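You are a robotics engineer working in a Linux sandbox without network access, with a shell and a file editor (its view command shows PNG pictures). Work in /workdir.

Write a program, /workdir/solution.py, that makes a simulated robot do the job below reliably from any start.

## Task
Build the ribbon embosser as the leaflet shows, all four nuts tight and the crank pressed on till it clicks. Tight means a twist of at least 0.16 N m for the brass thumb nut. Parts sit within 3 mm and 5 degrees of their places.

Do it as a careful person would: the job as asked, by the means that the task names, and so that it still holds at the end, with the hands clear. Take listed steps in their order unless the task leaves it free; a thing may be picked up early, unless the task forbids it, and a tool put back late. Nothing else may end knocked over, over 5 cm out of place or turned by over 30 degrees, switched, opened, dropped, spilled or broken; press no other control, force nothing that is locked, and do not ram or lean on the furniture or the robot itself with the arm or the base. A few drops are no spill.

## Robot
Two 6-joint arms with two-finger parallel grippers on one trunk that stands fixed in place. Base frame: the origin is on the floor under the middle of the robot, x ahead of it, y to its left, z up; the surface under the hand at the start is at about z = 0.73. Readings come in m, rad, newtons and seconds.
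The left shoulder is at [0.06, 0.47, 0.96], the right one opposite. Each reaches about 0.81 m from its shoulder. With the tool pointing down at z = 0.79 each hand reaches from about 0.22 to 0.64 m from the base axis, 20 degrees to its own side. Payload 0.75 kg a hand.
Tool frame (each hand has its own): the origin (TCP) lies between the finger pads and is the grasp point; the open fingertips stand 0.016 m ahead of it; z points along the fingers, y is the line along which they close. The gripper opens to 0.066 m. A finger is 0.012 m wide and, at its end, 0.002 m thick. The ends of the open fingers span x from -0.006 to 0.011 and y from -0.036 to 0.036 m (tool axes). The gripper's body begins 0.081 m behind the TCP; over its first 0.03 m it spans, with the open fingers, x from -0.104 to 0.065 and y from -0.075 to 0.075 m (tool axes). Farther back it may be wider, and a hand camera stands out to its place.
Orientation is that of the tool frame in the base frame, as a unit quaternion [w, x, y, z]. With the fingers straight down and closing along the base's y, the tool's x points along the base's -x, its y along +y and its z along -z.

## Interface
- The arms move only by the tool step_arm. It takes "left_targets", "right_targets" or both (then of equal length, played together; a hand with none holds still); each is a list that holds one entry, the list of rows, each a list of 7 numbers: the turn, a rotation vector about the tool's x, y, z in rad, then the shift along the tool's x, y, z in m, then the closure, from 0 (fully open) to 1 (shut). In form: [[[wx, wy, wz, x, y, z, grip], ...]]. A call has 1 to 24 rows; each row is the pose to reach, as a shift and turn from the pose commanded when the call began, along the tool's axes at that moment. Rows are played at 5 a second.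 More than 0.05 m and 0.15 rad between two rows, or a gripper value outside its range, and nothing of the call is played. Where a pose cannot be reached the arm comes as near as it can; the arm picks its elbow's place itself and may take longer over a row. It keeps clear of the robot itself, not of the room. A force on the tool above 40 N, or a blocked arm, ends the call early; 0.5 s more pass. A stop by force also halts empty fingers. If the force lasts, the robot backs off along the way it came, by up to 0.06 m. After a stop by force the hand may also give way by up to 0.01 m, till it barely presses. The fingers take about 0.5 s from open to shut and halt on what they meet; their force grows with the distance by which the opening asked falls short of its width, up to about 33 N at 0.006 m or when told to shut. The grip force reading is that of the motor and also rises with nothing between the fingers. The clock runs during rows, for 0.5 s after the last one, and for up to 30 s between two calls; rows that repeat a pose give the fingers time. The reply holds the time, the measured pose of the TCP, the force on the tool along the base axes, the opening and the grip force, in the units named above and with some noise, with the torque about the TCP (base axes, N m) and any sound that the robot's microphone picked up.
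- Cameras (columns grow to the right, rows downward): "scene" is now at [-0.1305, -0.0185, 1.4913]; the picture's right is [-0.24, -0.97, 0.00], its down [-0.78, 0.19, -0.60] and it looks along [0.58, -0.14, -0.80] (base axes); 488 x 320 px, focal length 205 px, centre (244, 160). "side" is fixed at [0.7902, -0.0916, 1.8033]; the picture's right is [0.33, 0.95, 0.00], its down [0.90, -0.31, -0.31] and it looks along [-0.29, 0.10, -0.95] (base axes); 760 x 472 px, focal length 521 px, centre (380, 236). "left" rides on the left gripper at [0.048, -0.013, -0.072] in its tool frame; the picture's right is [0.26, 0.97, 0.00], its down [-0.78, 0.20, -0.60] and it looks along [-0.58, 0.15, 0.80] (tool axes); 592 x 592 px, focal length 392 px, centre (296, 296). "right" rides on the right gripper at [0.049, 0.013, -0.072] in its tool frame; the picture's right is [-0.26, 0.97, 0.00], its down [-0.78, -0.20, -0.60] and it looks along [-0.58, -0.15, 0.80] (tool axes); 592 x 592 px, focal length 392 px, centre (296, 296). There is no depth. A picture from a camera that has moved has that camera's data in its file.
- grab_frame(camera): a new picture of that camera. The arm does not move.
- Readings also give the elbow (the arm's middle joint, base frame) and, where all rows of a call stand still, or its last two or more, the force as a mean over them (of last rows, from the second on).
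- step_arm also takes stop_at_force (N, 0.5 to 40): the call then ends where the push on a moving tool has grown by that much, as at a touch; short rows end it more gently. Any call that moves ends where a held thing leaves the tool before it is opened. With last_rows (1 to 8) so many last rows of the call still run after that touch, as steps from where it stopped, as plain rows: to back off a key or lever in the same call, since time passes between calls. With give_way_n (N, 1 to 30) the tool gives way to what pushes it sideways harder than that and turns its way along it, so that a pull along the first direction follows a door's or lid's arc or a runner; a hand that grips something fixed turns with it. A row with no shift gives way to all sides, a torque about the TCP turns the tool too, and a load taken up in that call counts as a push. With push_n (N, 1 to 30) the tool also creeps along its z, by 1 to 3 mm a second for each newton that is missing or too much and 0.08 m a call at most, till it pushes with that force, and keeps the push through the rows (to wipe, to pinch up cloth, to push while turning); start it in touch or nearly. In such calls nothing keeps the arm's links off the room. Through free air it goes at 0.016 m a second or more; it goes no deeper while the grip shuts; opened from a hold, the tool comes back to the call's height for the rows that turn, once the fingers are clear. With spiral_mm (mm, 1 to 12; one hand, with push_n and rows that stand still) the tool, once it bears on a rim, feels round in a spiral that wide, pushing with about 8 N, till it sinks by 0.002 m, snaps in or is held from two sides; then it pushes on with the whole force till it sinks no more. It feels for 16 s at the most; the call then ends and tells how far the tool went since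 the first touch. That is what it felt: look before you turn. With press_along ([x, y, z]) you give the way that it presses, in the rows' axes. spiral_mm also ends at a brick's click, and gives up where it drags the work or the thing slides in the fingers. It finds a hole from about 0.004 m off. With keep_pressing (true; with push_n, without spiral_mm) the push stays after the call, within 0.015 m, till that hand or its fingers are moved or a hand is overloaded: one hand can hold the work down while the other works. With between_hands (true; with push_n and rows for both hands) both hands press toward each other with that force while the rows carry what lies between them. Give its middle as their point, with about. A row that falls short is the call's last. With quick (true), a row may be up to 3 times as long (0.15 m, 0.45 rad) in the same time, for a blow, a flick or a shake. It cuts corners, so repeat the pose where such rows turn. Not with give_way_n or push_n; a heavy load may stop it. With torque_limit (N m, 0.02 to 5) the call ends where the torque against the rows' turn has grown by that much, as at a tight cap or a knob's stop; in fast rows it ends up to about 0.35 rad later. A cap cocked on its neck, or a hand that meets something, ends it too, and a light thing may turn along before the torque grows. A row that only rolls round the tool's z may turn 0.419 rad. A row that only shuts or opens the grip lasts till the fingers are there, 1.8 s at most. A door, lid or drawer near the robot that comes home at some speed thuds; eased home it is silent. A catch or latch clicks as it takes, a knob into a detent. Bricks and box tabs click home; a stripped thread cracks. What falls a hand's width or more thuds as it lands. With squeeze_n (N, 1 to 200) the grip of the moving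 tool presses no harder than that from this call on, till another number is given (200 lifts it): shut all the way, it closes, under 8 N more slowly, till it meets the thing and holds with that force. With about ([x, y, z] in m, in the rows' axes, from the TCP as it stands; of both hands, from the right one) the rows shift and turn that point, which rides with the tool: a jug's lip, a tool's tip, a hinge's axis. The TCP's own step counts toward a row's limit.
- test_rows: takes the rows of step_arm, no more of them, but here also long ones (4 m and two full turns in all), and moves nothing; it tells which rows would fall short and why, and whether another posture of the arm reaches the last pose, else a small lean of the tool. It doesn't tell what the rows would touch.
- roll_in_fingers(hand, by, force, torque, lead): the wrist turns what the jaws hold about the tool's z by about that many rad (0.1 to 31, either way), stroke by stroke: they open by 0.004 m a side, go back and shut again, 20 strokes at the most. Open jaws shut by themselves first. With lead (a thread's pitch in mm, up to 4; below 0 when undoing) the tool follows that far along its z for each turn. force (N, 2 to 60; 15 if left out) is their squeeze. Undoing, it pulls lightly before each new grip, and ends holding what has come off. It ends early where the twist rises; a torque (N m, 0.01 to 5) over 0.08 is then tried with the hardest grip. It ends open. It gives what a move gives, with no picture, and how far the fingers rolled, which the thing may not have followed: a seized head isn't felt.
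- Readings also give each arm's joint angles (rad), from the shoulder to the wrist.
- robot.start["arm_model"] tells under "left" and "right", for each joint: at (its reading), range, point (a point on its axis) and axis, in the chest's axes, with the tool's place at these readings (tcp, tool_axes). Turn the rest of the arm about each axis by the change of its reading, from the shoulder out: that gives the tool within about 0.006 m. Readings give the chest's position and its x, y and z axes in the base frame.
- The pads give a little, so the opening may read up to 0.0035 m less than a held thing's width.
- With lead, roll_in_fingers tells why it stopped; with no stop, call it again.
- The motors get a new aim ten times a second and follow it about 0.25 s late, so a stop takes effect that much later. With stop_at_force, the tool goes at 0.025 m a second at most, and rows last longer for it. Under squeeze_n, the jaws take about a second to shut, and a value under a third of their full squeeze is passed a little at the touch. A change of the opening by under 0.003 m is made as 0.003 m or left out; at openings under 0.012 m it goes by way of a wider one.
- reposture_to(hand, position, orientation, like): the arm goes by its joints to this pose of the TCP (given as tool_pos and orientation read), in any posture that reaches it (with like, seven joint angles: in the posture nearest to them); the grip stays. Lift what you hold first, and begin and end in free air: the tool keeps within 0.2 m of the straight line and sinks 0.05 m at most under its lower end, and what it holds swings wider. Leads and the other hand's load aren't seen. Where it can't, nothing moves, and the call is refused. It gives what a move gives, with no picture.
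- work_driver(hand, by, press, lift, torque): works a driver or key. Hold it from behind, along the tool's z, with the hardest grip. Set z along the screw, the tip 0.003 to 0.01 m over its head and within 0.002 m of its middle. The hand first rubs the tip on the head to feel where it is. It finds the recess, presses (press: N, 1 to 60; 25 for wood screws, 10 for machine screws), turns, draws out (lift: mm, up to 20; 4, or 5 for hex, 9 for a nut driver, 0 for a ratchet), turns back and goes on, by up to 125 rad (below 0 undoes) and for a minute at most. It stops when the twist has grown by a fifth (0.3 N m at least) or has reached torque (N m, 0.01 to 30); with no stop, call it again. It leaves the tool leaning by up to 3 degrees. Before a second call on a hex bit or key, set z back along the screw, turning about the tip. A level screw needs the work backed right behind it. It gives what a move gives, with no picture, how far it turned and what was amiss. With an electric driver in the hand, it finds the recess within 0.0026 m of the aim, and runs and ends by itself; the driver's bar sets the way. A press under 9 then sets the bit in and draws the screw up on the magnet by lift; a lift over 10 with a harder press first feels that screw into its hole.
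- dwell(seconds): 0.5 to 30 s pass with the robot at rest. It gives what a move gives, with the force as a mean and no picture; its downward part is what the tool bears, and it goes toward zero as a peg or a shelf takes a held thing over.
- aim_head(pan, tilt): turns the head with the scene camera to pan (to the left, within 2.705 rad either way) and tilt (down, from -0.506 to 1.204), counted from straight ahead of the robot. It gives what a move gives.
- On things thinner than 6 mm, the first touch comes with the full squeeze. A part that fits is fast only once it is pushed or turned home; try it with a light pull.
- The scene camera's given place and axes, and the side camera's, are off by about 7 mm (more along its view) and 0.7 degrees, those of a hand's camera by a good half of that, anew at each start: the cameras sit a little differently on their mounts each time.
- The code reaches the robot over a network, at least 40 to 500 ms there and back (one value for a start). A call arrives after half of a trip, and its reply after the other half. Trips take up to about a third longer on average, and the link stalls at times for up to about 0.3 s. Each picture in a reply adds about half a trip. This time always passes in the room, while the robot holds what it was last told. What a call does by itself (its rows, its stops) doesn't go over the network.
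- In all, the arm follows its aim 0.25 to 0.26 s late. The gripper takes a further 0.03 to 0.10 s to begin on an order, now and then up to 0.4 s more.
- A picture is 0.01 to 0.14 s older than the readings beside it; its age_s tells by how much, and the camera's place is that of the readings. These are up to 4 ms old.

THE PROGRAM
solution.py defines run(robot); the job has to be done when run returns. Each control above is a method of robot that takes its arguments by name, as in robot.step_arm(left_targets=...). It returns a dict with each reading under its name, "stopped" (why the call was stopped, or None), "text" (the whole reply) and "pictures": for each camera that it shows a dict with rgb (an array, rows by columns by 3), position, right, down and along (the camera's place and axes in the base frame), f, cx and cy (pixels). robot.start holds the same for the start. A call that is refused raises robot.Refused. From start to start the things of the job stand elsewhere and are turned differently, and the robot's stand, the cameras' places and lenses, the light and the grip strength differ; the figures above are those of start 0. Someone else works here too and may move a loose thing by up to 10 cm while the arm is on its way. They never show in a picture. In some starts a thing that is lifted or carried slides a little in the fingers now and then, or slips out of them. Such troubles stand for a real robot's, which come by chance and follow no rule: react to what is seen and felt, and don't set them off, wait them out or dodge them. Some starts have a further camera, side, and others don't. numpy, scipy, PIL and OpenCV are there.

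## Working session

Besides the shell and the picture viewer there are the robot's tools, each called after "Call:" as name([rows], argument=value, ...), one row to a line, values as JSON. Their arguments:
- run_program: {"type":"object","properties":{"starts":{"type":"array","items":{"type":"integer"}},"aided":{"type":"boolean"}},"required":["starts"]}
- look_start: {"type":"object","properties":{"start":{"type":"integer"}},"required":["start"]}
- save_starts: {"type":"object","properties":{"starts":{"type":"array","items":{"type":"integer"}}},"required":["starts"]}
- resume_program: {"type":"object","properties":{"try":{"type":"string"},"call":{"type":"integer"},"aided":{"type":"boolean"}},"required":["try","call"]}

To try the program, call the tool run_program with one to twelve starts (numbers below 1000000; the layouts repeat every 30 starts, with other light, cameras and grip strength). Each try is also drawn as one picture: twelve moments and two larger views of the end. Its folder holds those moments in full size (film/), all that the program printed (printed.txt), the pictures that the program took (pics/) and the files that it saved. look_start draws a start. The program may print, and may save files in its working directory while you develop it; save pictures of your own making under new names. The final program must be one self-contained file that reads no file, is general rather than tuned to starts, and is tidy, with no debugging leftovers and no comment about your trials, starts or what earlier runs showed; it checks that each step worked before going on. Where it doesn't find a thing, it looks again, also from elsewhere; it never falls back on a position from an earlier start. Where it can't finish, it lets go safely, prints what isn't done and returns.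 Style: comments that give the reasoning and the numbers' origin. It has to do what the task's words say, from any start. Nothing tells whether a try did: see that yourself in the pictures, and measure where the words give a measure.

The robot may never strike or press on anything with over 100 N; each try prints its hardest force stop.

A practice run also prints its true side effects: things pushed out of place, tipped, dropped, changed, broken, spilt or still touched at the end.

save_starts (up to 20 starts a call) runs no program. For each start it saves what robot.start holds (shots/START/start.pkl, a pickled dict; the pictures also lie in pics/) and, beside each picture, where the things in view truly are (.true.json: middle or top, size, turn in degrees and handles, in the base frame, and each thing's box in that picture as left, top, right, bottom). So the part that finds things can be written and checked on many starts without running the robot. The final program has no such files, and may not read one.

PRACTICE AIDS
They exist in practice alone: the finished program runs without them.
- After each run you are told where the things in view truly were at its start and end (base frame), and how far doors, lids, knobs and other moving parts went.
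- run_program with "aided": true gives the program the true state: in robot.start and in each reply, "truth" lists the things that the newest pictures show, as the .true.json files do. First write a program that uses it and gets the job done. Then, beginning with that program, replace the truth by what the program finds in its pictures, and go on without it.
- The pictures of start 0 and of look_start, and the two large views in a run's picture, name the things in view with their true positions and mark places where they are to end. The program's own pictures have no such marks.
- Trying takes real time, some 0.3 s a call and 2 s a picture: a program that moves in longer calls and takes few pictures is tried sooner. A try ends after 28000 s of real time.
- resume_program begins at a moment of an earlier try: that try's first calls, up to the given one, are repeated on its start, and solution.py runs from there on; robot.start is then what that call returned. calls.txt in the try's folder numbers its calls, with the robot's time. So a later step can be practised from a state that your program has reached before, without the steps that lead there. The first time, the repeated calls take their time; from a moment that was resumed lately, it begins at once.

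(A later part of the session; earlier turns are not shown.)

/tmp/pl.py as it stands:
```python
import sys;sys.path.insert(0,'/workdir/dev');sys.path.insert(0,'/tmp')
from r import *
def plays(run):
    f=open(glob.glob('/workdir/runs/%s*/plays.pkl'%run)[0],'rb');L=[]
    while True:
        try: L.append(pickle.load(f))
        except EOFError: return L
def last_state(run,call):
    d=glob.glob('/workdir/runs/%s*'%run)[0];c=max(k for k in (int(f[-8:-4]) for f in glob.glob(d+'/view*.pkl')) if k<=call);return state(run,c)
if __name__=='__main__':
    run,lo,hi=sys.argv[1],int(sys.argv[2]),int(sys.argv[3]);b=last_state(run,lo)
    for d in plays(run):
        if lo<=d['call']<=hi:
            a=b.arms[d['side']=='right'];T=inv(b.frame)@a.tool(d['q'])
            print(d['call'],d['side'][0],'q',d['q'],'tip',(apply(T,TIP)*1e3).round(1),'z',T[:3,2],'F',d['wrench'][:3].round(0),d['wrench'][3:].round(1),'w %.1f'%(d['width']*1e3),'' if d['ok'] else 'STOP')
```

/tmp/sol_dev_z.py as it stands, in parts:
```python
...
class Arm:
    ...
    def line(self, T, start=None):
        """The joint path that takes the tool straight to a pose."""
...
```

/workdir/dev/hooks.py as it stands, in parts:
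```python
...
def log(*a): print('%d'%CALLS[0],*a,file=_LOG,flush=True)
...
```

```bash
cd /workdir && cat src/j_survey.py; cat dev/tail_b.py; cat dev/lr.sh dev/pl.py dev/ed.py dev/sv.py
```

```text
# ---------------------------------------------------------------- finding the loose parts

# Places to look at, in the frame's coordinates: the mat and a hand's width beside it, less frame and leaflet.
CELLS = np.array([(x, y, 0) for x in range(MAT[0], 200, 20) for y in range(MAT[2] - 100, MAT[3] + 101, 20)
                  if (abs(x) > 75 or abs(y) > 90) and (x < 145 or abs(y) > 215)]) * MM


def well_seen(view, cameras, points, blocked):
    """Which points cameras like this view's see steeply, from near, and well inside the unblocked picture."""
    margin = cv2.distanceTransform(np.pad(1 - blocked[1:-1, 1:-1], 1).astype(np.uint8), cv2.DIST_L2, 3)
    rays = points - cameras[:, None, :3, 3]
    p, distance = rays @ cameras[:, :3, :3], np.linalg.norm(rays, axis=-1)
    return ((sample(margin, view.project(p)) * p[..., 2] / view.f > 22 * MM) & (distance < 0.38)
            & (-rays[..., 2] > np.sin(48 * DEG) * distance))


def ground(points):
    """The height of the mat or the table under points; all in the frame's coordinates."""
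    x, y = points[..., 0] / MM, points[..., 1] / MM
    return np.where((x > MAT[0] - 5) & (y > MAT[2]) & (y < MAT[3]), MAT_TOP, TABLE_TOP) * MM


def at_edge(frame, kind, T):
    """Whether a part there may lean on a side edge of the mat."""
    return -4 * MM < abs(apply(inv(frame) @ T, kind.middle)[1]) - MAT[3] * MM < kind.radius + 4 * MM


def lying_prior(frame, kind, T, shift, angle):
    """How far a lying part may be from a pose: it keeps its tilt unless it leans on the mat's edge."""
    edge = at_edge(frame, kind, T)
    return spread(T, np.array([1, 1, 1 if edge else 0.5]) * shift, np.array([1 if edge else 0.08, 0.3 if edge else 0.08, 1]) * angle,
                  frame[:3, :3])


def paints(view, frame):
    """Masks of the kit's colours.

    They are told by the logarithms of a pixel's colour over the mat's, which light and colour cast
    leave alone. In red over green and green over blue the table reads (0.17, 0.24), brass
    (0.25, 0.8), blue (-0.25, -0.45) and red (1, 0); black is at least 0.65 darker than the mat.
    """
    logs = np.log(cv2.blur(view.rgb, (3, 3)) + 4)
    uv = view.pixel(apply(frame, CELLS[np.abs(CELLS[:, 1]) < (MAT[3] - 15) * MM]))
    uv = uv[sample(view.free, uv) > 0.99]
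    logs -= np.median(sample(logs, uv), 0) if len(uv) > 8 else np.median(logs[view.free > 0], 0)
    light, red, yellow = logs[..., 1], logs[..., 0] - logs[..., 1], logs[..., 1] - logs[..., 2]
    grey = (np.abs(red) < 0.11) & (np.abs(yellow) < 0.15)
    return {"pale": grey & (light > -0.7), "black": grey & (light < -0.62), "red": red > 0.6,
            "blue": (yellow < -0.22) & (red < -0.1), "brass": (yellow > 0.55) & (red < 0.5),
            "teal": (red < -0.3) & (yellow > -0.15)}


class Search:
    """Finds the loose parts in a picture: those with a telling colour first, then the pale ones."""

    def __init__(self, view, frame, fixed, known):
        self.view, self.frame, self.fixed, self.found = view, frame, fixed, []
        self.paints, self.open = paints(view, frame), view.free > 0
        for solid, T in fixed:
            self.rule_out(solid, T)
        self.in_sight = self.open.astype(np.float32)
        for thing in known:         # what is plainly still there needn't be searched for
            if self.sight(thing.kind, thing.pose) > 0.9 and not at_edge(frame, thing.kind, thing.pose):
                fit = self.fitted(thing.kind, thing.pose)
                if fit.merit > 2.2:
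                    self.accept([fit])
        v, u = np.indices(view.free.shape, np.float32)
        places = apply(inv(frame), view.on_level(np.stack([u, v], -1), frame[2, 3]))[..., :2] / MM
        x, y = places[..., 0], np.abs(places[..., 1])
        self.area = (x > MAT[0] - 12) & (x < 230) & (y < MAT[3] + 130) & ((x < 143) | (y > 218))
        for paint, kinds in (("red", [SPRING]), ("blue", [BLUE]), ("teal", [CRANK]), ("brass", [BRASS, NUT]), ("black", [PLAIN, BLACK])):
            self.explain(self.paints[paint], kinds)
        # A pale part shows by edges that no colour accounts for, or by being grey beside the mat.
        pale = cv2.erode(self.paints["pale"].astype(np.uint8), np.ones((7, 7))) > 0
        slope = np.linalg.norm(np.r_["-1", view.dx, view.dy], axis=2)
        sharp = slope - cv2.morphologyEx(slope, cv2.MORPH_OPEN, np.ones((7, 7)))        # unlike a shadow's rim
        edges = (sharp > 3.5 * view.grain) & (np.abs(y - MAT[3]) > 7)
        self.explain(pale & (edges | (y > MAT[3] + 7)), [TRAY, BAR, WHITE], gaps=11)
        view.edge_maps.clear()

    def rule_out(self, solid, T):
        self.open &= cv2.dilate(self.view.cover(solid, T), np.ones((7, 7))) == 0

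    def accept(self, fits):
        """Takes the first of the fits for true, and those of its kind that come near it for its rivals."""
        best = fits[0]
        best.rivals = [fit.pose for fit in fits[:4] if fit.kind is best.kind and fit.score > 0.75 * best.score]
        self.found.append(best)
        self.rule_out(best.kind.solid, best.pose)

    def sight(self, kind, T):
        """The share of a part there that is in the picture and not behind the fingers or the frame."""
        return sample(self.in_sight, self.view.pixel(apply(T, kind.points))).mean()

    def explain(self, signs, kinds, gaps=5):
        """Fits parts of these kinds to the patches of a mask, the densest first, till none is left."""
        signs = signs & self.area
        for _ in range(14):
            patches = cv2.morphologyEx((signs & self.open).astype(np.uint8), cv2.MORPH_CLOSE, np.ones((gaps, gaps)))
            seed = cv2.minMaxLoc(cv2.blur(patches.astype(np.float32), (31, 31)) * patches)[3]
            scale = self.view.f * MM / apply(inv(self.view.camera), self.view.on_level(seed, self.frame[2, 3]))[2]
            labels = cv2.connectedComponents(patches & cv2.circle(np.zeros_like(patches), seed, int(abs(60 * scale)), 1, -1))[1]
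            patch = (labels == labels[seed[::-1]]) & (labels > 0)
            area = patch.sum() / scale ** 2         # in square mm
            if area < 50:
                return
            centre = np.argwhere(patch).mean(0)[::-1]
            fits = sorted((fit for kind in kinds if area > min(0.25 * kind.least_area, 250)
                           for fit in self.candidates(kind, patch, centre, scale)), key=lambda fit: -fit.merit)
            before = (patch & self.open).sum()
            if fits and fits[0].merit > 0.3:
                self.accept(fits)
            if (patch & self.open).sum() > 0.95 * before:
                signs &= ~patch

    def laid(self, kind, axes, pixel, tilted):
        """The pose of a part so turned, in the frame's axes, that rests with its middle at a pixel."""
        T, height = self.frame @ pose(axes=axes), kind.radius / 2
        for _ in range(3):
            T[:3, 3] = self.view.on_level(pixel, self.frame[2, 3] + height) - T[:3, :3] @ kind.middle
            points = apply(inv(self.frame) @ T, np.r_[kind.middle[None], kind.solid.corners, kind.solid.points[::3]])
            height += ((ground(points) if tilted else ground(points[0])) - points[:, 2]).max()
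        return T

    def candidates(self, kind, patch, centre, scale):
        """Fits from the best few of all ways to lie, each shifted over the patch."""
        view, maps = self.view, self.view.edge_map(4)
        grow = 2 * int(scale * (28 if kind is TRAY else 20 if kind is CRANK else 9)) + 1       # how far its middle may be from a patch
        spots = np.argwhere(cv2.dilate(patch.astype(np.uint8), np.ones((grow, grow)))[::3, ::3])[:, ::-1] * 3
        place = apply(inv(self.frame), view.on_level(centre, self.frame[2, 3]))
        tilts = (0, 15, 27) if abs(abs(place[1]) - (MAT[3] + 12) * MM) < 35 * MM and kind.radius < 40 * MM else (0,)
        steps = int(np.ceil(kind.radius / MM * scale * 30 * DEG / 7))       # seven pixels apart at the rim
        ways = []
        for tilt, axes in itertools.product(tilts, kind.lyings):
            lean = turn(-np.sign(place[1]) * tilt * DEG * X)[:3, :3]
            T = self.laid(kind, lean @ axes, centre, tilt)
            points, tangents = view.edges(kind.solid, T, pitch=max(3, kind.radius / (8 * MM)))
            if len(points) < 15:
                continue
            best = 0.0, None, None
            for yaw in ((np.arange(steps) + 0.5) / steps - 0.5) * 30 * DEG:
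                turned_axes = lean @ turn(yaw * Z)[:3, :3] @ axes
                U = pose(apply(T, kind.middle), self.frame[:3, :3] @ turned_axes) @ pose(-kind.middle)
                uv = view.pixel(apply(U, points))
                way = view.pixel(apply(U, points + tangents * 0.1 * MM)) - uv
                direction = np.round(np.arctan2(way[:, 0], -way[:, 1]) * 8 / np.pi).astype(np.int32) % 8
                u, v = (np.clip((uv[:, k] - centre[k]).round().astype(np.int32) + spots[:, k, None].astype(np.int32), 0, size - 1)
                        for k, size in ((0, maps.shape[2]), (1, maps.shape[1])))
                merit = maps.take((direction * maps.shape[1] + v) * maps.shape[2] + u).sum(1) / (len(points) + 15)
                if merit.max() > best[0]:
                    best = merit.max(), turned_axes, spots[merit.argmax()]
            if best[0]:
                ways.append((*best, tilt))
        for _, axes, spot, tilt in sorted(ways, key=lambda way: -way[0])[:3 + 2 * len(tilts)]:
            yield self.fitted(kind, self.laid(kind, axes, spot.astype(float), tilt))

    def fitted(self, kind, T):
        """A fit with its merit, which is positive if enough edges agree that are its own, and the colour too."""
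        view = self.view
        fit = Fit([view], kind.solid, T, lying_prior(self.frame, kind, T, 3 * MM, 6 * DEG), self.fixed, reach=5, pitch=2.5, worth=60)
        covered = (view.cover(kind.solid, fit.pose) > 0) & (self.in_sight > 0)
        rim = cv2.erode(covered.astype(np.uint8), np.ones((3, 3))) != covered
        colour = (covered & ~rim & self.paints[kind.paint] & self.open).sum() / max(1, (covered & ~rim).sum())
        own = (rim & self.open).sum() / max(1, rim.sum())
        fit.kind, fit.sight = kind, self.sight(kind, fit.pose)
        x, y, _ = apply(inv(self.frame) @ fit.pose, kind.middle) / MM
        agreement = (fit.score + fit.weakest) / 2 * min(1, colour / kind.painted) * min(1, own / 0.92)
        fit.merit = (agreement - (0.36 if kind.paint == "pale" else 0.26)) * np.sqrt(fit.count) * (fit.sight > 0.4 and (x < 150 or abs(y) > 208))
        return fit


class Surveyor(Bench):
    def overlook(self, arm, need):
        """Takes the picture that shows most of the cells in need of a look, and lessens their need.

        Returns None where little is to be gained.
        """
        cells, view = apply(self.frame, CELLS), arm.last_view
        swivel, lean, roll, height = self.dice.uniform([-1, 0, -2.5, 0.17], [1, 0.7, 2.5, 0.23], (2500, 4)).T
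        places = cells[self.dice.choice(len(cells), len(roll), p=need / need.sum())] + np.outer(height, Z)
        tools = spins(2, arm.bearing(places) + swivel) @ spins(1, -lean) @ DOWN @ spins(2, roll)
        tools[:, :3, 3] = places - np.c_[((tools @ arm.mount)[:, :2, 2] * height[:, None]), np.zeros(len(roll))]
        q = arm.joints(tools)
        good = (strain(q) < 0.7) & self.relief().clear(tools, finger_points(FULL_OPENING)[::4], 2)
        if not good.any():
            return None
        q, cameras = q[good], tools[good] @ arm.mount
        gain = well_seen(view, cameras, cells, view.cover(fingers(FULL_OPENING), view.hand[1])) @ need
        best = np.argmax(gain * (1 - 0.03 * np.abs(q - arm.q).sum(1)))
        if gain[best] < 12:
            return None
        arm.opening = FULL_OPENING
        self.travel(arm, q[best])
        view = arm.look()
        need[well_seen(view, view.camera[None], cells, np.maximum(1 - view.free, view.cover(FRAME, self.frame)))[0]] *= 0.1
        return view

    def loose(self, kind=None):
        return [t for t in self.things if t.seat is None and kind in (None, t.kind)
                and not any(arm.held and arm.held[0] is t for arm in self.arms)]

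    def take_in(self, view):
        """Lets a picture vote on which parts lie where."""
        fixed = [(FRAME, self.frame)] + self.built()
        search, confirmed = Search(view, self.frame, fixed, self.loose()), []
        for fit in search.found:
            middle = apply(fit.pose, fit.kind.middle)
            same = [t for t in self.loose(fit.kind) if np.linalg.norm(t.middle - middle) < max(14 * MM, 0.5 * fit.kind.radius)]
            confirmed += same
            if fit.sight > 0.75:
                thing = same[0] if same else Thing(fit.kind, fit.pose)
                if not same:
                    self.things.append(thing)
                    confirmed.append(thing)
                if fit.merit > max((merit for merit, _ in thing.guesses), default=0):
                    thing.pose = fit.pose
                thing.votes += fit.merit
                thing.guesses += [(fit.merit * 0.8 ** k, T) for k, T in enumerate(fit.rivals)]
        for thing in self.loose():
            sight = search.sight(thing.kind, thing.pose) * (np.linalg.norm(thing.middle - view.camera[:3, 3]) < 0.4)
            if sight > 0.7:
                thing.views.append(view.cut_out(apply(thing.pose, thing.kind.points)))
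            if sight > 0.95 and thing not in confirmed:
                thing.votes -= 1.5

    def neighbours(self, thing, frame=None):
        """What may hide a part of this thing; shifted along with the frame if that is seen elsewhere."""
        near = [(solid, T) for solid, T in self.placed([thing]) + [(FRAME, self.frame)]
                if np.linalg.norm(apply(T, solid.corners).mean(0) - thing.middle) < 0.14]
        return near if frame is None else [(solid, frame @ inv(self.frame) @ T) for solid, T in near]

    def take_stock(self):
        """Keeps as many of each kind as the kit has, and gives each the pose that suits all its pictures best."""
        for kind in KINDS:
            wanted = kind.count - sum(t.kind is kind for t in self.things) + len(self.loose(kind))
            ranked = sorted(self.loose(kind), key=lambda t: -t.votes)
            self.things = [t for t in self.things if t not in ranked or (t in ranked[:wanted] and t.votes > 1)]
        for thing in self.loose():
            if thing.guesses and thing.views:
                kind, guesses = thing.kind, []
                for _, T in sorted(thing.guesses, key=lambda guess: -guess[0]):
                    if all(apart(kind.nearest(T, U), U)[1] > 9 * DEG for U in guesses):
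                        guesses.append(T)
                fits = [Fit(thing.views[-5:], kind.solid, T, lying_prior(self.frame, kind, T, 4 * MM, 10 * DEG),
                            self.neighbours(thing), reach=7, worth=60) for T in guesses[:6]]
                thing.pose = max(fits, key=lambda fit: fit.score).pose

    def survey(self, near=None):
        """Looks round a place, or else over the whole bench, until every part of the kit is accounted for."""
        for thing in self.loose():
            thing.votes = min(thing.votes, 3)
        for attempt in range(3):
            wanted = np.ones(len(CELLS), bool)
            if near is not None and attempt == 0:
                wanted = np.linalg.norm((apply(self.frame, CELLS) - near)[:, :2], axis=1) < 0.13
            for arm in sorted(self.arms, key=self.is_parked):
                need = np.where(wanted & (CELLS[:, 1] * arm.sign > -0.01), 1, 1e-6)
                for _ in range(7):
                    view = self.overlook(arm, need)
                    if view is None:
                        break
                    self.take_in(view)
                # How a part leans on the mat's edge shows only when it is seen from a second side.
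                for thing in self.loose():
                    if thing.guesses and thing.votes > 1 and at_edge(self.frame, thing.kind, thing.pose) and thing.middle[1] * arm.sign > 0:
                        with contextlib.suppress(Trouble):
                            self.take_in(self.look_at(arm, thing.middle, 0.17, 45 * DEG, self.dice.uniform(-0.5, 0.5)))
            self.take_stock()
            if len(self.things) == sum(kind.count for kind in KINDS):
                break
        for thing in self.things:
            thing.views, thing.guesses = [], []

KT={'white lower bearing':WHITE,'black middle bearing':BLACK,'blue upper bearing':BLUE,'red buffer spring':SPRING,'bridge bar':BAR,'feed table':TRAY,'black plain roller':PLAIN,'brass pattern roller':BRASS,'brass thumb nut':NUT}
def from_truth(b,tr):
    c=[t for t in tr if t['name']=='black plain roller']
    for t in tr:
        k=KT.get(t['name'])
        if k is None: continue
        c=np.array(t['centre']);yaw=t['yaw']*DEG+(np.pi/2 if k in(WHITE,BLACK,BLUE,TRAY,BAR) else 0)
        T=pose(c) if k is PLAIN else pose(c+[0,.011,0]) if k is BRASS else pose([c[0],c[1],t['foot_top_z'][0]])@turn(yaw*Z)
        n=Thing(k,T)
        if all(np.linalg.norm(o.middle-n.middle)>0.012 for o in b.things): b.things.append(n)
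def save(b,name): pickle.dump(snapshot(b),open('state_%s_%d.pkl'%(name,CALLS[0]),'wb'));log('SAVED',name,CALLS[0])
def begin(robot,cls):
    c=Counting(robot)
    if 'left' in robot.start.get('pictures',{}) and 'right' in robot.start['pictures'] and robot.start.get('clock',9)<1:
        b=_B[0]=cls(c);return b,False
    c.start=pickle.load(open('/workdir/shots/24/start.pkl','rb'));b=_B[0]=cls(c)
    f=open('/workdir/dev/resume.txt').read().strip()
    restore(b,pickle.load(open(f,'rb')));CALLS[0]=int(f.split('_')[-1][:-4]);return b,True
#!/bin/sh
# dev/lr.sh RUN_start lo hi [exclude] [width]
sed 's/shift/s/; s/turn/t/; s/score/sc/; s/  */ /g; s/\[ /[/g; s/ \]/]/g; s/find //; s/<genexpr>/frame/; s/frame_as_seen/frame/; s/check_hold/hold/; s/the commanded pose.*//' /workdir/runs/$1*/log.txt | awk -v a=$2 -v b=$3 '$1>=a && $1<=b' | grep -Ev "${4:-zzzz}" | grep -v "TEXT step_arm stopped" | cut -c1-${5:-130}
import sys;sys.path.insert(0,'/workdir/dev');
from r import *
def plays(run):
    f=open(glob.glob('/workdir/runs/%s*/plays.pkl'%run)[0],'rb');L=[]
    while True:
        try: L.append(pickle.load(f))
        except EOFError: return L
def last_state(run,call):
    d=glob.glob('/workdir/runs/%s*'%run)[0];c=max(k for k in (int(f[-8:-4]) for f in glob.glob(d+'/view*.pkl')) if k<=call);return state(run,c)
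if __name__=='__main__':
    run,lo,hi=sys.argv[1],int(sys.argv[2]),int(sys.argv[3]);b=last_state(run,lo)
    for d in plays(run):
        if lo<=d['call']<=hi:
            a=b.arms[d['side']=='right'];T=inv(b.frame)@a.tool(d['q'])
            print(d['call'],d['side'][0],'q',d['q'],'tip',(apply(T,TIP)*1e3).round(1),'z',T[:3,2],'F',d['wrench'][:3].round(0),d['wrench'][3:].round(1),'w %.1f'%(d['width']*1e3),'' if d['ok'] else 'STOP')
def sub(f,a,b):
    f='/workdir/src/'+f if not f.startswith(('/','dev')) else f
    s=open(f).read(); assert s.count(a)==1,(f,a,s.count(a)); open(f,'w').write(s.replace(a,b))
# sv.py RUN call call ... : overlays of the state at those looks
import sys;sys.path.insert(0,'/workdir/dev')
from util import *
globals().update(load('z'))
run=sys.argv[1];size=int(os.environ.get('S',400));T=[]
d=glob.glob('/workdir/runs/%s*'%run)[0]
allv=sorted(int(f[-8:-4]) for f in glob.glob(d+'/view*.pkl'))
calls=[]
for a in sys.argv[2:]:
    if '-' in a: lo,hi=map(int,a.split('-'));calls+=[c for c in allv if lo<=c<=hi]
    else: calls.append(max(c for c in allv if c<=int(a)))
for c in calls:
    v=loadview(d,c);items=[]
    if not os.environ.get('BARE'):
        if v.held: items.append((v.held[0].solid,v.held[1]))
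        h=v.arm['held'][0] if v.arm['held'] else -1
        items+=[(t['kind'].solid,t['pose']) for k,t in enumerate(v.things) if t['seat'] is None and k!=h]
    z=int(os.environ.get('Z',0))
    crop=None if not z else (296-z,230-z,296+z,230+z)
    T.append(label(overlay(v,items,size=size,crop=crop,flip=bool(os.environ.get('F'))),'%d %s'%(c,v.d['side'][0])))
grid(T,min(len(T),int(os.environ.get('C',1600//size))))
```

```bash
cd /workdir && for s in 300 302 305 306 313 317 320 322 326 327; do echo "== $s"; grep -E "TROUBLE|FAILED|DONE" runs/031_start$s/log.txt | cut -c1-110 | awk '{ if ($2=="DONE") printf "%s ", $1; else printf "\n%s\n", $0 }' | grep -v '^$'; done
```

```text
== 300
105 149 177 205 251 276 301 344 374 
400 TROUBLE the right arm: stopped in row 4 (right hand): the force on the tool passed its limit at 40 N (the 
439 TROUBLE the right arm: stopped in row 4 (right hand): the force on the tool passed its limit at 40 N (the 
520 TROUBLE no red spring is to be had
610 TROUBLE no red spring is to be had
610 TROUBLE the right spring can't be fitted
610 FAILED right spring
652 687 802 878 
889 TROUBLE the right arm: stopped in row 8 (right hand): the held thing left the tool; the commanded pose is 
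1053 1131 1158 1201 1241 
== 302
100 141 167 191 230 253 274 314 
326 TROUBLE the red spring sits too far askew in the fingers
345 TROUBLE the red spring sits too far askew in the fingers
365 TROUBLE the red spring sits too far askew in the fingers
376 TROUBLE the red spring is no longer where it was
376 TROUBLE the left spring can't be fitted
376 FAILED left spring
379 TROUBLE the red spring is no longer where it was
412 TROUBLE the red spring sits too far askew in the fingers
432 TROUBLE the red spring sits too far askew in the fingers
473 515 539 639 
713 TROUBLE the left arm: stopped in row 16 (left hand): the held thing left the tool; the commanded pose is n
731 810 885 910 955 1005 
== 305
100 131 160 185 226 253 278 301 
310 TROUBLE the red spring sits too far askew in the fingers
343 371 395 420 495 
565 TROUBLE the left arm: stopped in row 20 (left hand): the held thing left the tool; the commanded pose is n
578 TROUBLE the left arm: stopped in row 1 (left hand): the held thing left the tool; the commanded pose is no
589 TROUBLE the left arm: stopped in row 17 (left hand): the held thing left the tool; the commanded pose is n
598 TROUBLE the left arm: stopped in row 22 (left hand): the held thing left the tool; the commanded pose is n
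607 TROUBLE the left arm: stopped in row 20 (left hand): the held thing left the tool; the commanded pose is n
616 TROUBLE the left arm: stopped in row 11 (left hand): the force on the tool passed its limit at 40 N (the r
626 TROUBLE the left arm: stopped in row 17 (left hand): the held thing left the tool; the commanded pose is n
628 TROUBLE the near left nut doesn't get tight
641 TROUBLE the left arm: stopped in row 23 (left hand): the held thing left the tool; the commanded pose is n
650 TROUBLE the left arm: stopped in row 21 (left hand): the held thing left the tool; the commanded pose is n
660 TROUBLE the left arm: stopped in row 21 (left hand): the held thing left the tool; the commanded pose is n
669 TROUBLE the left arm: stopped in row 18 (left hand): the held thing left the tool; the commanded pose is n
678 TROUBLE the left arm: stopped in row 22 (left hand): the held thing left the tool; the commanded pose is n
688 TROUBLE the left arm: stopped in row 20 (left hand): the held thing left the tool; the commanded pose is n
697 TROUBLE the left arm: stopped in row 18 (left hand): the held thing left the tool; the commanded pose is n
706 TROUBLE the left arm: stopped in row 18 (left hand): the held thing left the tool; the commanded pose is n
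715 TROUBLE the left arm: stopped in row 22 (left hand): the held thing left the tool; the commanded pose is n
717 TROUBLE the near left nut doesn't get tight
730 TROUBLE the left arm: stopped in row 24 (left hand): the held thing left the tool; the commanded pose is n
740 TROUBLE the left arm: stopped in row 18 (left hand): the held thing left the tool; the commanded pose is n
756 848 953 995 1037 1076 
== 306
100 145 174 199 241 266 292 326 355 
364 TROUBLE the red spring sits too far askew in the fingers
382 TROUBLE the red spring sits too far askew in the fingers
401 TROUBLE the red spring sits too far askew in the fingers
419 TROUBLE the red spring sits too far askew in the fingers
419 TROUBLE the right spring can't be fitted
419 FAILED right spring
433 TROUBLE the bridge bar sits too far askew in the fingers
501 526 606 690 757 
768 TROUBLE the thumb nut sits too far askew in the fingers
864 908 951 990 
== 313
107 135 160 204 246 271 295 336 365 
418 TROUBLE the right spring isn't seen home
423 445 489 611 718 814 897 
913 TROUBLE a straight move would leave the right arm's reach
982 1009 1048 
== 317
108 139 165 225 
227 TROUBLE the black middle bearing is no longer where it was
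280 305 342 365 
375 TROUBLE the red spring sits too far askew in the fingers
393 TROUBLE the red spring sits too far askew in the fingers
433 460 485 525 696 794 881 957 
967 TROUBLE the feed table sits too far askew in the fingers
999 1043 
1089 TROUBLE the crank isn't seen on its shaft
1140 
== 320
100 TROUBLE the left arm: stopped in row 14 (left hand): the force on the tool passed its limit at 44 N (the r
139 166 194 228 274 299 325 351 380 
410 TROUBLE the red spring sits too far askew in the fingers
448 471 494 581 663 738 
809 TROUBLE the right arm: stopped in row 24 (right hand): the held thing left the tool; the commanded pose is
818 TROUBLE the right arm: stopped in row 15 (right hand): the held thing left the tool; the commanded pose is
834 
895 TROUBLE the far feed table doesn't go in
969 TROUBLE the right arm: stopped in row 5 (right hand): the force on the tool passed its limit at 40 N (the 
972 TROUBLE the right arm: stopped in row 3 (right hand): the force on the tool passed its limit at 40 N (the 
973 TROUBLE the right arm: stopped in row 3 (right hand): the force on the tool passed its limit at 40 N (the 
973 TROUBLE the far feed table can't be fitted
973 FAILED far feed table
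974 TROUBLE the right arm: stopped in row 3 (right hand): the force on the tool passed its limit at 40 N (the 
987 TROUBLE the right arm: stopped in row 24 (right hand): the force on the tool passed its limit at 40 N (the
1010 TROUBLE the right arm: stopped in row 5 (right hand): the held thing left the tool; the commanded pose is
1047 TROUBLE the right arm: stopped in row 9 (right hand): the held thing left the tool; the commanded pose is
1125 TROUBLE the near feed table doesn't go in
1126 TROUBLE the near feed table can't be fitted
1126 FAILED near feed table
== 322
96 143 171 198 224 
237 TROUBLE the left arm: stopped in row 5 (left hand): the force on the tool passed its limit at 40 N (the re
259 TROUBLE the left arm: stopped in row 5 (left hand): the force on the tool passed its limit at 40 N (the re
291 312 354 
364 TROUBLE the red spring sits too far askew in the fingers
409 TROUBLE the left spring isn't seen home
429 TROUBLE the red spring sits too far askew in the fingers
448 TROUBLE the red spring is no longer where it was
448 TROUBLE the left spring can't be fitted
448 FAILED left spring
473 TROUBLE the right arm: stopped in row 4 (right hand): the force on the tool passed its limit at 40 N (the 
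491 TROUBLE the red spring is no longer where it was
533 TROUBLE the right spring isn't seen home
609 TROUBLE the right spring isn't seen home
609 TROUBLE the right spring can't be fitted
609 FAILED right spring
== 326
101 130 157 180 221 248 271 293 322 349 
360 TROUBLE the bridge bar sits too far askew in the fingers
421 445 
449 TROUBLE the thumb nut is no longer where it was
533 
613 TROUBLE the left arm: stopped in row 20 (left hand): the held thing left the tool; the commanded pose is n
626 TROUBLE the left arm: stopped in row 15 (left hand): the held thing left the tool; the commanded pose is n
635 TROUBLE the left arm: stopped in row 18 (left hand): the held thing left the tool; the commanded pose is n
644 TROUBLE the left arm: stopped in row 18 (left hand): the held thing left the tool; the commanded pose is n
653 TROUBLE the left arm: stopped in row 19 (left hand): the held thing left the tool; the commanded pose is n
663 TROUBLE the left arm: stopped in row 18 (left hand): the held thing left the tool; the commanded pose is n
680 TROUBLE the near left nut doesn't get tight
689 TROUBLE the left arm: stopped in row 18 (left hand): the held thing left the tool; the commanded pose is n
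706 780 854 
867 TROUBLE the feed table isn't seen in the fingers
932 960 1027 
== 327
119 164 211 235 263 
275 TROUBLE the left arm: stopped in row 4 (left hand): the force on the tool passed its limit at 40 N (the re
297 TROUBLE the left arm: stopped in row 4 (left hand): the force on the tool passed its limit at 40 N (the re
318 TROUBLE the left arm: stopped in row 2 (left hand): the force on the tool passed its limit at 40 N (the re
338 TROUBLE the left arm: stopped in row 9 (left hand): the force on the tool passed its limit at 40 N (the re
338 TROUBLE the brass roller can't be fitted
338 FAILED brass roller
368 410 437 
446 TROUBLE the red spring sits too far askew in the fingers
466 TROUBLE the red spring sits too far askew in the fingers
487 TROUBLE the red spring sits too far askew in the fingers
508 TROUBLE the red spring sits too far askew in the fingers
508 TROUBLE the right spring can't be fitted
508 FAILED right spring
```

```bash
cd /workdir; dev/lr.sh 031_start305 496 600 "frame sc|bring" 150 | head -110
```

```text
498 refit sc 0.87 n 155 s [-0.77 -0.78 -0.31] t [0.07 0.04 0.7]
500 refit sc 0.79 n 155 s [0.12 -0.05 -0.08] t [0.01 0.02 0.2]
504 grip width 22.3 force 31.6 miss [0.49 -0.22 -0.73] lean 30
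506 hold sc 0.71 n 111 s [0.02 -0.59 0.82] t [0.03 0.1 0.03]
506 hold sc 0.75 n 109 s [-0.08 -0.56 0.86] t [0.42 0.98 0.65]
509 FETCHED goal 0 drop 4.500000000000001 q [1.06 0.82 0.98 -0.34 0.89 -2.46]
510 hold sc 0.76 n 118 s [2.48 1.2 -3.16] t [-0. 0.06 0.01]
510 hold sc 0.79 n 118 s [2.49 1.46 -4.56] t [0.36 0.26 0.13]
512 hold sc 0.75 n 117 s [0.06 0.17 -1.17] t [0.06 -0.01 0.01]
512 hold sc 0.77 n 116 s [0.06 0.27 -1.66] t [0.56 -0.09 0.21]
518 press [-0. 0. -2.5] tip [-24.99 61.54 139.19] w 22.0 [2.6 4.7 4.7] [0.14 -0.2 0.04]
519 press [-0. 0. -5.] tip [-25.82 59.91 134.43] w 22.0 [-0.1 -1.8 4.5] [0.11 0.15 -0.02]
522 STROKE left lean 0 arc 165 [-0.8 0.82 0.88 -0.05 1.46 -0.79 -0.82 0.8 0.91 -0.03 1.45 2.07]
527 gauge sc 0.59 n 163 s [-0.11 -0.07 0.32] t [0.07 -0.02 0.01]
527 GAUGE 6.9 [-0.86 0.23 6.87] [([0.434, 0.062, 0.871], 7.0)]
529 st [-24.97 62.11 131.52] w 23.8 tw 0.03 d 11
532 st [-24.39 62.57 127.52] w 22.3 tw -0.00 d 7
534 st [-24.51 62.43 130.09] w 23.8 tw 0.06 d 11
537 st [-24.29 62.77 130.] w 23.8 tw 0.07 d 9
539 st [-24.99 62.33 129.42] w 22.3 tw 0.03 d 11
542 st [-23.27 62.72 129.82] w 23.4 tw 0.05 d 8
544 gauge sc 0.53 n 167 s [-0.01 -0.04 -0.06] t [-0.04 0.06 0.02]
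544 GAUGE 4.1 [-0.66 0.41 4.02] [([0.434, 0.062, 0.869], 96.0)]
546 st [-24.21 62.42 130.09] w 23.8 tw 0.03 d 8
548 st [-24.34 62.31 128.25] w 22.3 tw 0.03 d 12
551 st [-23.88 62.58 128.12] w 23.8 tw 0.08 d 11
554 st [-24.12 62.69 126.99] w 23.8 tw 0.03 d 5
556 st [-23.28 62.83 126.72] w 22.0 tw 0.02 d 13
558 st [-23.87 62.79 126.47] w 23.8 tw -0.00 d 8
560 gauge sc 0.62 n 166 s [0.08 0.09 -0.12] t [-0.01 0.01 0.]
560 GAUGE 1.2 [-0.47 0.53 1.14] [([0.434, 0.062, 0.866], -173.0)]
562 st [-24.35 62.37 125.93] w 23.8 tw -0.00 d 8
565 TROUBLE the left arm: stopped in row 20 (left hand): the held thing left the tool; 
572 gauge sc 0.63 n 163 s [-0.03 -0.02 0.05] t [0.04 -0.07 0.01]
572 GAUGE 0.8 [-0.83 -0.31 0.91] [([0.433, 0.062, 0.865], -12.0)]
574 st [-32.72 59.54 123.83] w 22.3 tw 0.23 d 22
578 TROUBLE the left arm: stopped in row 1 (left hand): the held thing left the tool; 
586 gauge sc 0.61 n 159 s [0.16 0.05 0.33] t [-0. 0.02 0.01]
586 GAUGE 0.6 [0.08 -0.06 0.58] [([0.434, 0.062, 0.865], -23.0)]
589 TROUBLE the left arm: stopped in row 17 (left hand): the held thing left the tool; 
596 gauge sc 0.59 n 159 s [0.28 0.11 0.22] t [-0.02 0.03 0.02]
596 GAUGE 0.9 [-0.66 0.81 0.77] [([0.434, 0.063, 0.865], -25.0)]
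598 TROUBLE the left arm: stopped in row 22 (left hand): the held thing left the tool; 
```

```bash
cd /workdir && cat > dev/nutstat.py <<'EOF'
import re,sys,glob
for d in sorted(glob.glob('/workdir/runs/%s_*'%sys.argv[1])):
    print(d[-3:]);line=''
    for l in open(d+'/log.txt'):
        w=l.split()
        if len(w)<2: continue
        if w[1]=='STROKE': line='%s %s l%s a%s:'%(w[0],w[2][0],w[4],w[6])
        elif w[1]=='GAUGE': line+=' G'+w[2]
        elif w[1]=='st' and line:
            tw=float(w[w.index('tw')+1])
            if tw>0.11: line+=' %d'%round(tw*100)
            else: line+='.'
        elif w[1]=='TROUBLE' and line: line+=' X'
        elif w[1] in('DONE','FAILED') and line: print('  ',line[:260]);line=''
EOF
python3 dev/nutstat.py 031
```

```text
300
   711 l l40 a90: G7.1.......... G4.4.......... G1.7... 30 33 35 18. 16 19.. 16. 16 16.. 16.. 19.. G0.2
   825 l l40 a120: G6.5........ G3.6........ G0.9. 16 44 G0.2
   976 r l40 a90: G6.0.......... G3.5.......... G1.0.......... 22.. 24 G0.0
   1075 r l30 a120: G6.3........ G3.4........ G0.7... 12 27 G0.0
302
   561 l l40 a120: G6.2........ G3.7.. 17 15.... G1.8... 29 30. 29 G0.9
   660 l l20 a135: G6.7....... G3.5....... G1.0. 44 33 G1.6 X G0.4 35 41 G0.6
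   756 r l30 a120: G5.8........ G3.1........ G0.9.. 19 40 G0.4
   832 r l20 a165: G6.7...... G3.5...... G0.8. 35 31 G0.4
305
   445 l l20 a150: G6.1...... G3.5...... G1.1...... 16 40 G-0.1
   723 l l0 a165: G0.8 28 X G0.6 X G-1.1 14 36 G0.1
   799 r l10 a150: G6.4...... G3.9...... G1.1...... 17 43 G0.3
   887 r l0 a165: G4.9...... G2.9...... G0.3................ 18 20. 39 G-0.3
306
   558 l l20 a150: G6.0...... G3.5...... G1.0..... 13 35 G0.1
   628 l l0 a165: G6.2...... G3.8...... G1.0.. 50 G0.3
   711 r l20 a150: G6.6...... G3.8... 15.. G1.1.... 32 G-0.0
   817 r l0 a165: G5.9...... G3.4...... G1.1. 38. 44 G0.1
313
   517 l l40 a60: G6.7............... G3.8............... G1.3......... 25 G0.2
   636 l l40 a105: G6.6......... G4.0......... G1.5... 24 21 25..... 18 22..... 29 G0.4
   751 r l40 a120: G5.9........ G3.2.. 15..... G0.6........ 13. 14 38 G0.2
   836 r l20 a135: G5.9....... G3.1....... G0.6.......... 27 47 G-0.1
317
   588 l l40 a90: G6.7.......... G4.2.......... G2.1... 19.... 27... 13. 17 22.... G1.1..... 12.. 21. G1.1
   738 l l30 a120: G6.5........ G3.9........ G0.9.. 21. 32 G0.4
   816 r l40 a105: G6.3......... G3.7......... G1.1..... 20 18.. 33 G0.3
   900 r l30 a120: G6.1........ G3.5........ G0.7.. 16. 26 33 G0.2
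320
   519 l l40 a105: G6.9......... G4.3......... G1.6.. 40 32 47 28 G1.2
   602 l l30 a120: G6.5........ G3.7........ G0.9. 14 18. 27 16.. 37 G0.4
   687 r l20 a135: G5.9....... G3.1....... G0.7.. 22 35 G-0.1
   758 r l0 a165: G5.9...... G4.1...... G1.6. X G0.5 X G0.2 41 G0.6
322
326
   484 l l20 a150: G6.6...... G4.0...... G1.5.... 36 G0.4
   684 l l0 a165: G0.3 X G0.1. 51 G0.6
   729 r l10 a150: G6.2...... G3.6...... G1.1...... 14 30 G0.2
   803 r l0 a165: G5.5...... G3.2...... G0.6..... 17 46 G-0.2
327
```

```bash
cd /workdir && ls runs/031_start317 | grep -v "^view" | head -30; cat runs/031_start317/printed.txt | head; ls runs/031_start317/*.json 2>/dev/null | head -3; dev/lr.sh 031_start317 588 700 "frame sc|bring|hold sc|gauge sc" 150 | head -70
```

```text
calls.txt
film
film.png
log.txt
pics
plays.pkl
printed.txt
solution.py
state_job_1043.pkl
state_job_108.pkl
state_job_1140.pkl
state_job_139.pkl
state_job_165.pkl
state_job_225.pkl
state_job_280.pkl
state_job_305.pkl
state_job_342.pkl
state_job_365.pkl
state_job_433.pkl
state_job_460.pkl
state_job_485.pkl
state_job_525.pkl
state_job_696.pkl
state_job_794.pkl
state_job_881.pkl
state_job_957.pkl
state_job_999.pkl
state_surveyed_73.pkl
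right black bearing: the black middle bearing is no longer where it was
left spring: the red spring sits too far askew in the fingers
left spring: the red spring sits too far askew in the fingers
far feed table: the feed table sits too far askew in the fingers
crank: the crank isn't seen on its shaft
588 STROKE left lean 40 arc 90 [-0.84 0.97 0.78 0.69 1.05 -1.25 -0.51 0.95 0.8 -0.62 1.03 1.13]
592 GAUGE 6.7 [-0.27 0.81 6.73] []
594 st [24.03 60.18 133.07] w 22.2 tw -0.07 d -3
596 st [23.88 60.8 132.45] w 22.2 tw -0.12 d 0
598 st [24.04 60.37 131.88] w 22.2 tw -0.18 d -6
600 st [24.03 60.14 132.03] w 22.2 tw -0.18 d -14
602 st [24.32 60.4 132.15] w 22.2 tw -0.10 d -0
604 st [23.96 59.39 132.65] w 22.2 tw -0.10 d -5
606 st [24.33 60.07 131.78] w 22.2 tw -0.11 d -5
608 st [24.08 61.39 130.96] w 22.2 tw -0.22 d -7
610 st [24.31 61.2 130.36] w 22.2 tw -0.22 d -10
612 st [24.24 60.68 130.88] w 22.2 tw -0.16 d -9
614 GAUGE 4.2 [-0.23 0.66 4.19] []
617 st [24.45 60.88 130.67] w 22.2 tw -0.15 d -6
619 st [24.29 60.85 130.1] w 22.2 tw -0.16 d -10
621 st [24.37 61.19 129.96] w 22.2 tw -0.15 d -5
623 st [24.45 60.92 128.93] w 22.2 tw -0.17 d -7
625 st [24.55 61.09 128.97] w 22.2 tw -0.15 d -10
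627 st [24.59 60.92 128.93] w 22.2 tw -0.18 d -3
629 st [24.53 60.59 129.36] w 22.2 tw -0.23 d -9
631 st [24.58 60.88 128.47] w 22.2 tw -0.17 d -9
633 st [24.57 60.7 127.15] w 22.2 tw -0.17 d -8
635 st [24.65 60.43 128.32] w 22.2 tw -0.12 d -3
637 GAUGE 2.1 [-0.14 0.51 2.05] []
639 st [24.74 61.32 127.34] w 22.2 tw -0.12 d -10
641 st [24.8 60.66 127.41] w 22.2 tw -0.20 d -16
643 st [24.57 60.48 127.67] w 22.2 tw -0.15 d -8
645 st [24.88 60.2 127.25] w 22.2 tw 0.19 d 22
647 st [24.72 60.35 126.81] w 23.4 tw 0.08 d 4
649 st [24.57 60.25 126.11] w 23.4 tw -0.09 d 3
651 st [25. 59.95 126.31] w 23.4 tw -0.06 d 4
653 st [25.09 59.19 126.17] w 23.4 tw 0.04 d 13
656 st [28.13 62.17 126.62] w 22.6 tw 0.27 d 34
658 st [27.68 61.15 126.45] w 23.8 tw 0.11 d 24
659 st [26.88 60.81 126.51] w 23.8 tw -0.09 d 11
660 st [25.41 61.77 126.27] w 22.2 tw 0.08 d 27
661 st [25.26 61.17 125.84] w 23.8 tw 0.13 d 19
662 st [24.82 60.06 125.69] w 23.8 tw 0.03 d 4
666 st [27.8 62.02 125.26] w 22.6 tw 0.17 d 19
667 st [27.49 61.26 125.35] w 23.8 tw 0.22 d 29
669 st [26.64 60.91 125.23] w 23.8 tw -0.10 d 17
670 st [25.76 61.32 124.71] w 22.2 tw 0.02 d 11
671 st [25.28 61.36 124.55] w 23.8 tw 0.10 d 17
672 st [24.67 60.55 124.71] w 23.8 tw 0.09 d 3
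675 GAUGE 1.1 [0.01 0.42 1.06] []
677 st [25.04 60.06 127.] w 23.8 tw 0.07 d 4
679 st [24.63 61.1 125.84] w 23.8 tw 0.05 d 10
681 st [24.9 60.39 126.46] w 23.8 tw 0.05 d 14
683 st [24.84 60.89 125.86] w 23.8 tw 0.11 d 11
686 st [27.21 62.09 125.3] w 22.6 tw -0.05 d 18
687 st [27.33 61.28 125.22] w 23.4 tw 0.12 d 28
688 st [27.04 60.57 125.51] w 23.8 tw 0.02 d 15
689 st [25.69 61.63 125.03] w 22.6 tw -0.08 d 12
690 st [25.42 60.76 125.05] w 23.4 tw 0.21 d 22
692 st [24.83 61.07 124.69] w 23.8 tw 0.01 d 8
695 GAUGE 1.1 [0.03 0.41 1.14] []
696 DONE far left nut t 1752
696 SAVED job 696
696 PLAN thumb nut [-23.83 -330.84 1.22] right grip 3 [-110. 6. -0.6]
699 refit sc 0.79 n 142 s [1.72 -1.69 0.2] t [-2.09 -1.1 -6.02]
```

```bash
cd /workdir && cat > dev/nutstat2.py <<'EOF'
import re,sys,glob
for d in sorted(glob.glob('/workdir/runs/%s_*'%sys.argv[1])):
    line='';last=0;on=False
    for l in open(d+'/log.txt'):
        w=l.split()
        if len(w)<2: continue
        if w[1]=='STROKE': line='%s %s %s l%s a%s:'%(d[-3:],w[0],w[2][0],w[4],w[6]);on=False
        elif w[1]=='GAUGE' and float(w[2])<2.3: line+=' G'+w[2];on=True
        elif w[1]=='st' and line and on:
            tw=float(w[w.index('tw')+1]);wd=float(w[w.index('w')+1]);c=int(w[0])
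            line+=('|' if c>last+1 else ' ')+'%d:%d'%(round((wd-22)*10),round(tw*100));last=c
        elif w[1]=='TROUBLE' and line: line+=' X'
        elif w[1] in('DONE','FAILED') and line: print(line[:330]);line=''
EOF
python3 dev/nutstat2.py 031
```

```text
300 711 l l40 a90: G1.7|2:-22|2:-18|2:-19|14:30|6:33|2:35|22:18 14:-11 2:16 18:19|-2:-4 2:3|18:16 14:-14 2:16 14:16 2:-4 2:-4|18:16 18:-16 2:9 14:19 2:-6 2:-11 G0.2
300 825 l l40 a120: G0.9|14:4|14:16|6:44 G0.2
300 976 r l40 a90: G1.0|2:-13|2:-12|2:-5|2:-10 2:-8 2:-11 2:-7 2:-10 2:-3|2:11 6:22|18:2 14:-16 6:24 G0.0
300 1075 r l30 a120: G0.7|2:2|14:4|14:-6 2:12 6:27 G0.0
302 561 l l40 a120: G1.8|4:10|3:5|3:1|10:29|8:30|11:-2 8:29 G0.9
302 660 l l20 a135: G1.0|3:-2|4:44|18:33 G1.6 X G0.4|3:35|16:41 G0.6
302 756 r l30 a120: G0.9|15:-7|20:9|4:19|6:40 G0.4
302 832 r l20 a165: G0.8|3:-5|16:35|3:31 G0.4
305 445 l l20 a150: G1.1|14:1|18:-1|3:-9 3:-10 3:-6 3:-5 3:16 3:40 G-0.1
305 723 l l0 a165: G0.8|18:28 X G0.6 X G-1.1|3:14 14:36 G0.1
305 799 r l10 a150: G1.1|14:4|14:-1|3:2 3:0 3:-1 3:0 3:17 3:43 G0.3
305 887 r l0 a165: G0.3|3:4 3:5 3:3 3:4 3:-2 3:6 3:4 3:3 3:1 3:6 3:10|18:0 18:0 18:6 18:0 18:5 18:18 18:20|7:-10 3:39 G-0.3
306 558 l l20 a150: G1.0|18:4|14:7|2:-9 2:-13 2:-2 2:13 2:35 G0.1
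306 628 l l0 a165: G1.0|2:9|10:8|6:50 G0.3
306 711 r l20 a150: G1.1|2:7|18:11|2:11|6:-6 14:32 G-0.0
306 817 r l0 a165: G1.1|2:-3|6:38|10:2 6:44 G0.1
313 517 l l40 a60: G1.3|18:-16|2:-20|2:-18|15:-14|18:-9|2:-12|2:-17|2:-16 2:5 7:25 G0.2
313 636 l l40 a105: G1.5|15:-11|2:-7|2:-18|18:24|18:21|15:25|18:-3 2:-3 15:11 18:6 2:7 15:18|15:22|18:3 2:-22 15:9 18:-4 5:-14 10:29 G0.4
313 751 r l40 a120: G0.6|2:-3|15:-9 15:3 15:-11 15:-14 15:-11 15:-11 15:-8 15:13|5:-5 2:14 10:38 G0.2
313 836 r l20 a135: G0.6|2:-4|2:-6 2:-6 2:-7 2:-8 2:-8 2:-12 2:-10 2:-3 2:9|2:27|7:47 G-0.1
317 588 l l40 a90: G2.1|2:-12|2:-20|2:-15|2:19|14:8|14:-9|14:-6|14:4|6:27|18:11 18:-9 2:8 18:13 18:3|6:17 18:22|18:-10 2:2 18:10 18:9 G1.1|18:7|18:5|18:5|18:11|6:-5 14:12 18:2 6:-8 14:21|18:1 G1.1
317 738 l l30 a120: G0.9|6:-8|6:0|18:21|6:-5 6:32 G0.4
317 816 r l40 a105: G1.1|2:2|2:-7|2:-4|18:-8 2:-12 2:20|10:18 18:1 6:-7 10:33 G0.3
317 900 r l30 a120: G0.7|18:-1|2:4|22:16 14:-4 2:26|10:33 G0.2
320 519 l l40 a105: G1.6|15:-10|2:-6|10:40|7:32|7:47|7:28 G1.2
320 602 l l30 a120: G0.9|20:-9|2:14|20:18 10:-16 5:27|15:16 18:-8 5:10 15:37 G0.4
320 687 r l20 a135: G0.7|2:-5|2:2|2:22|5:35 G-0.1
320 758 r l0 a165: G1.6|15:4 X G0.5 X G0.2|12:41 G0.6
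326 484 l l20 a150: G1.5|16:2|16:0|4:-1|4:-12 12:36 G0.4
326 684 l l0 a165: G0.3 X G0.1|4:6 12:51 G0.6
326 729 r l10 a150: G1.1|0:3|16:-2|16:1 16:4 16:-1 16:3 16:14 16:30 G0.2
326 803 r l0 a165: G0.6|16:2|16:5 16:1 16:5 12:9 2:17 4:46 G-0.2
```

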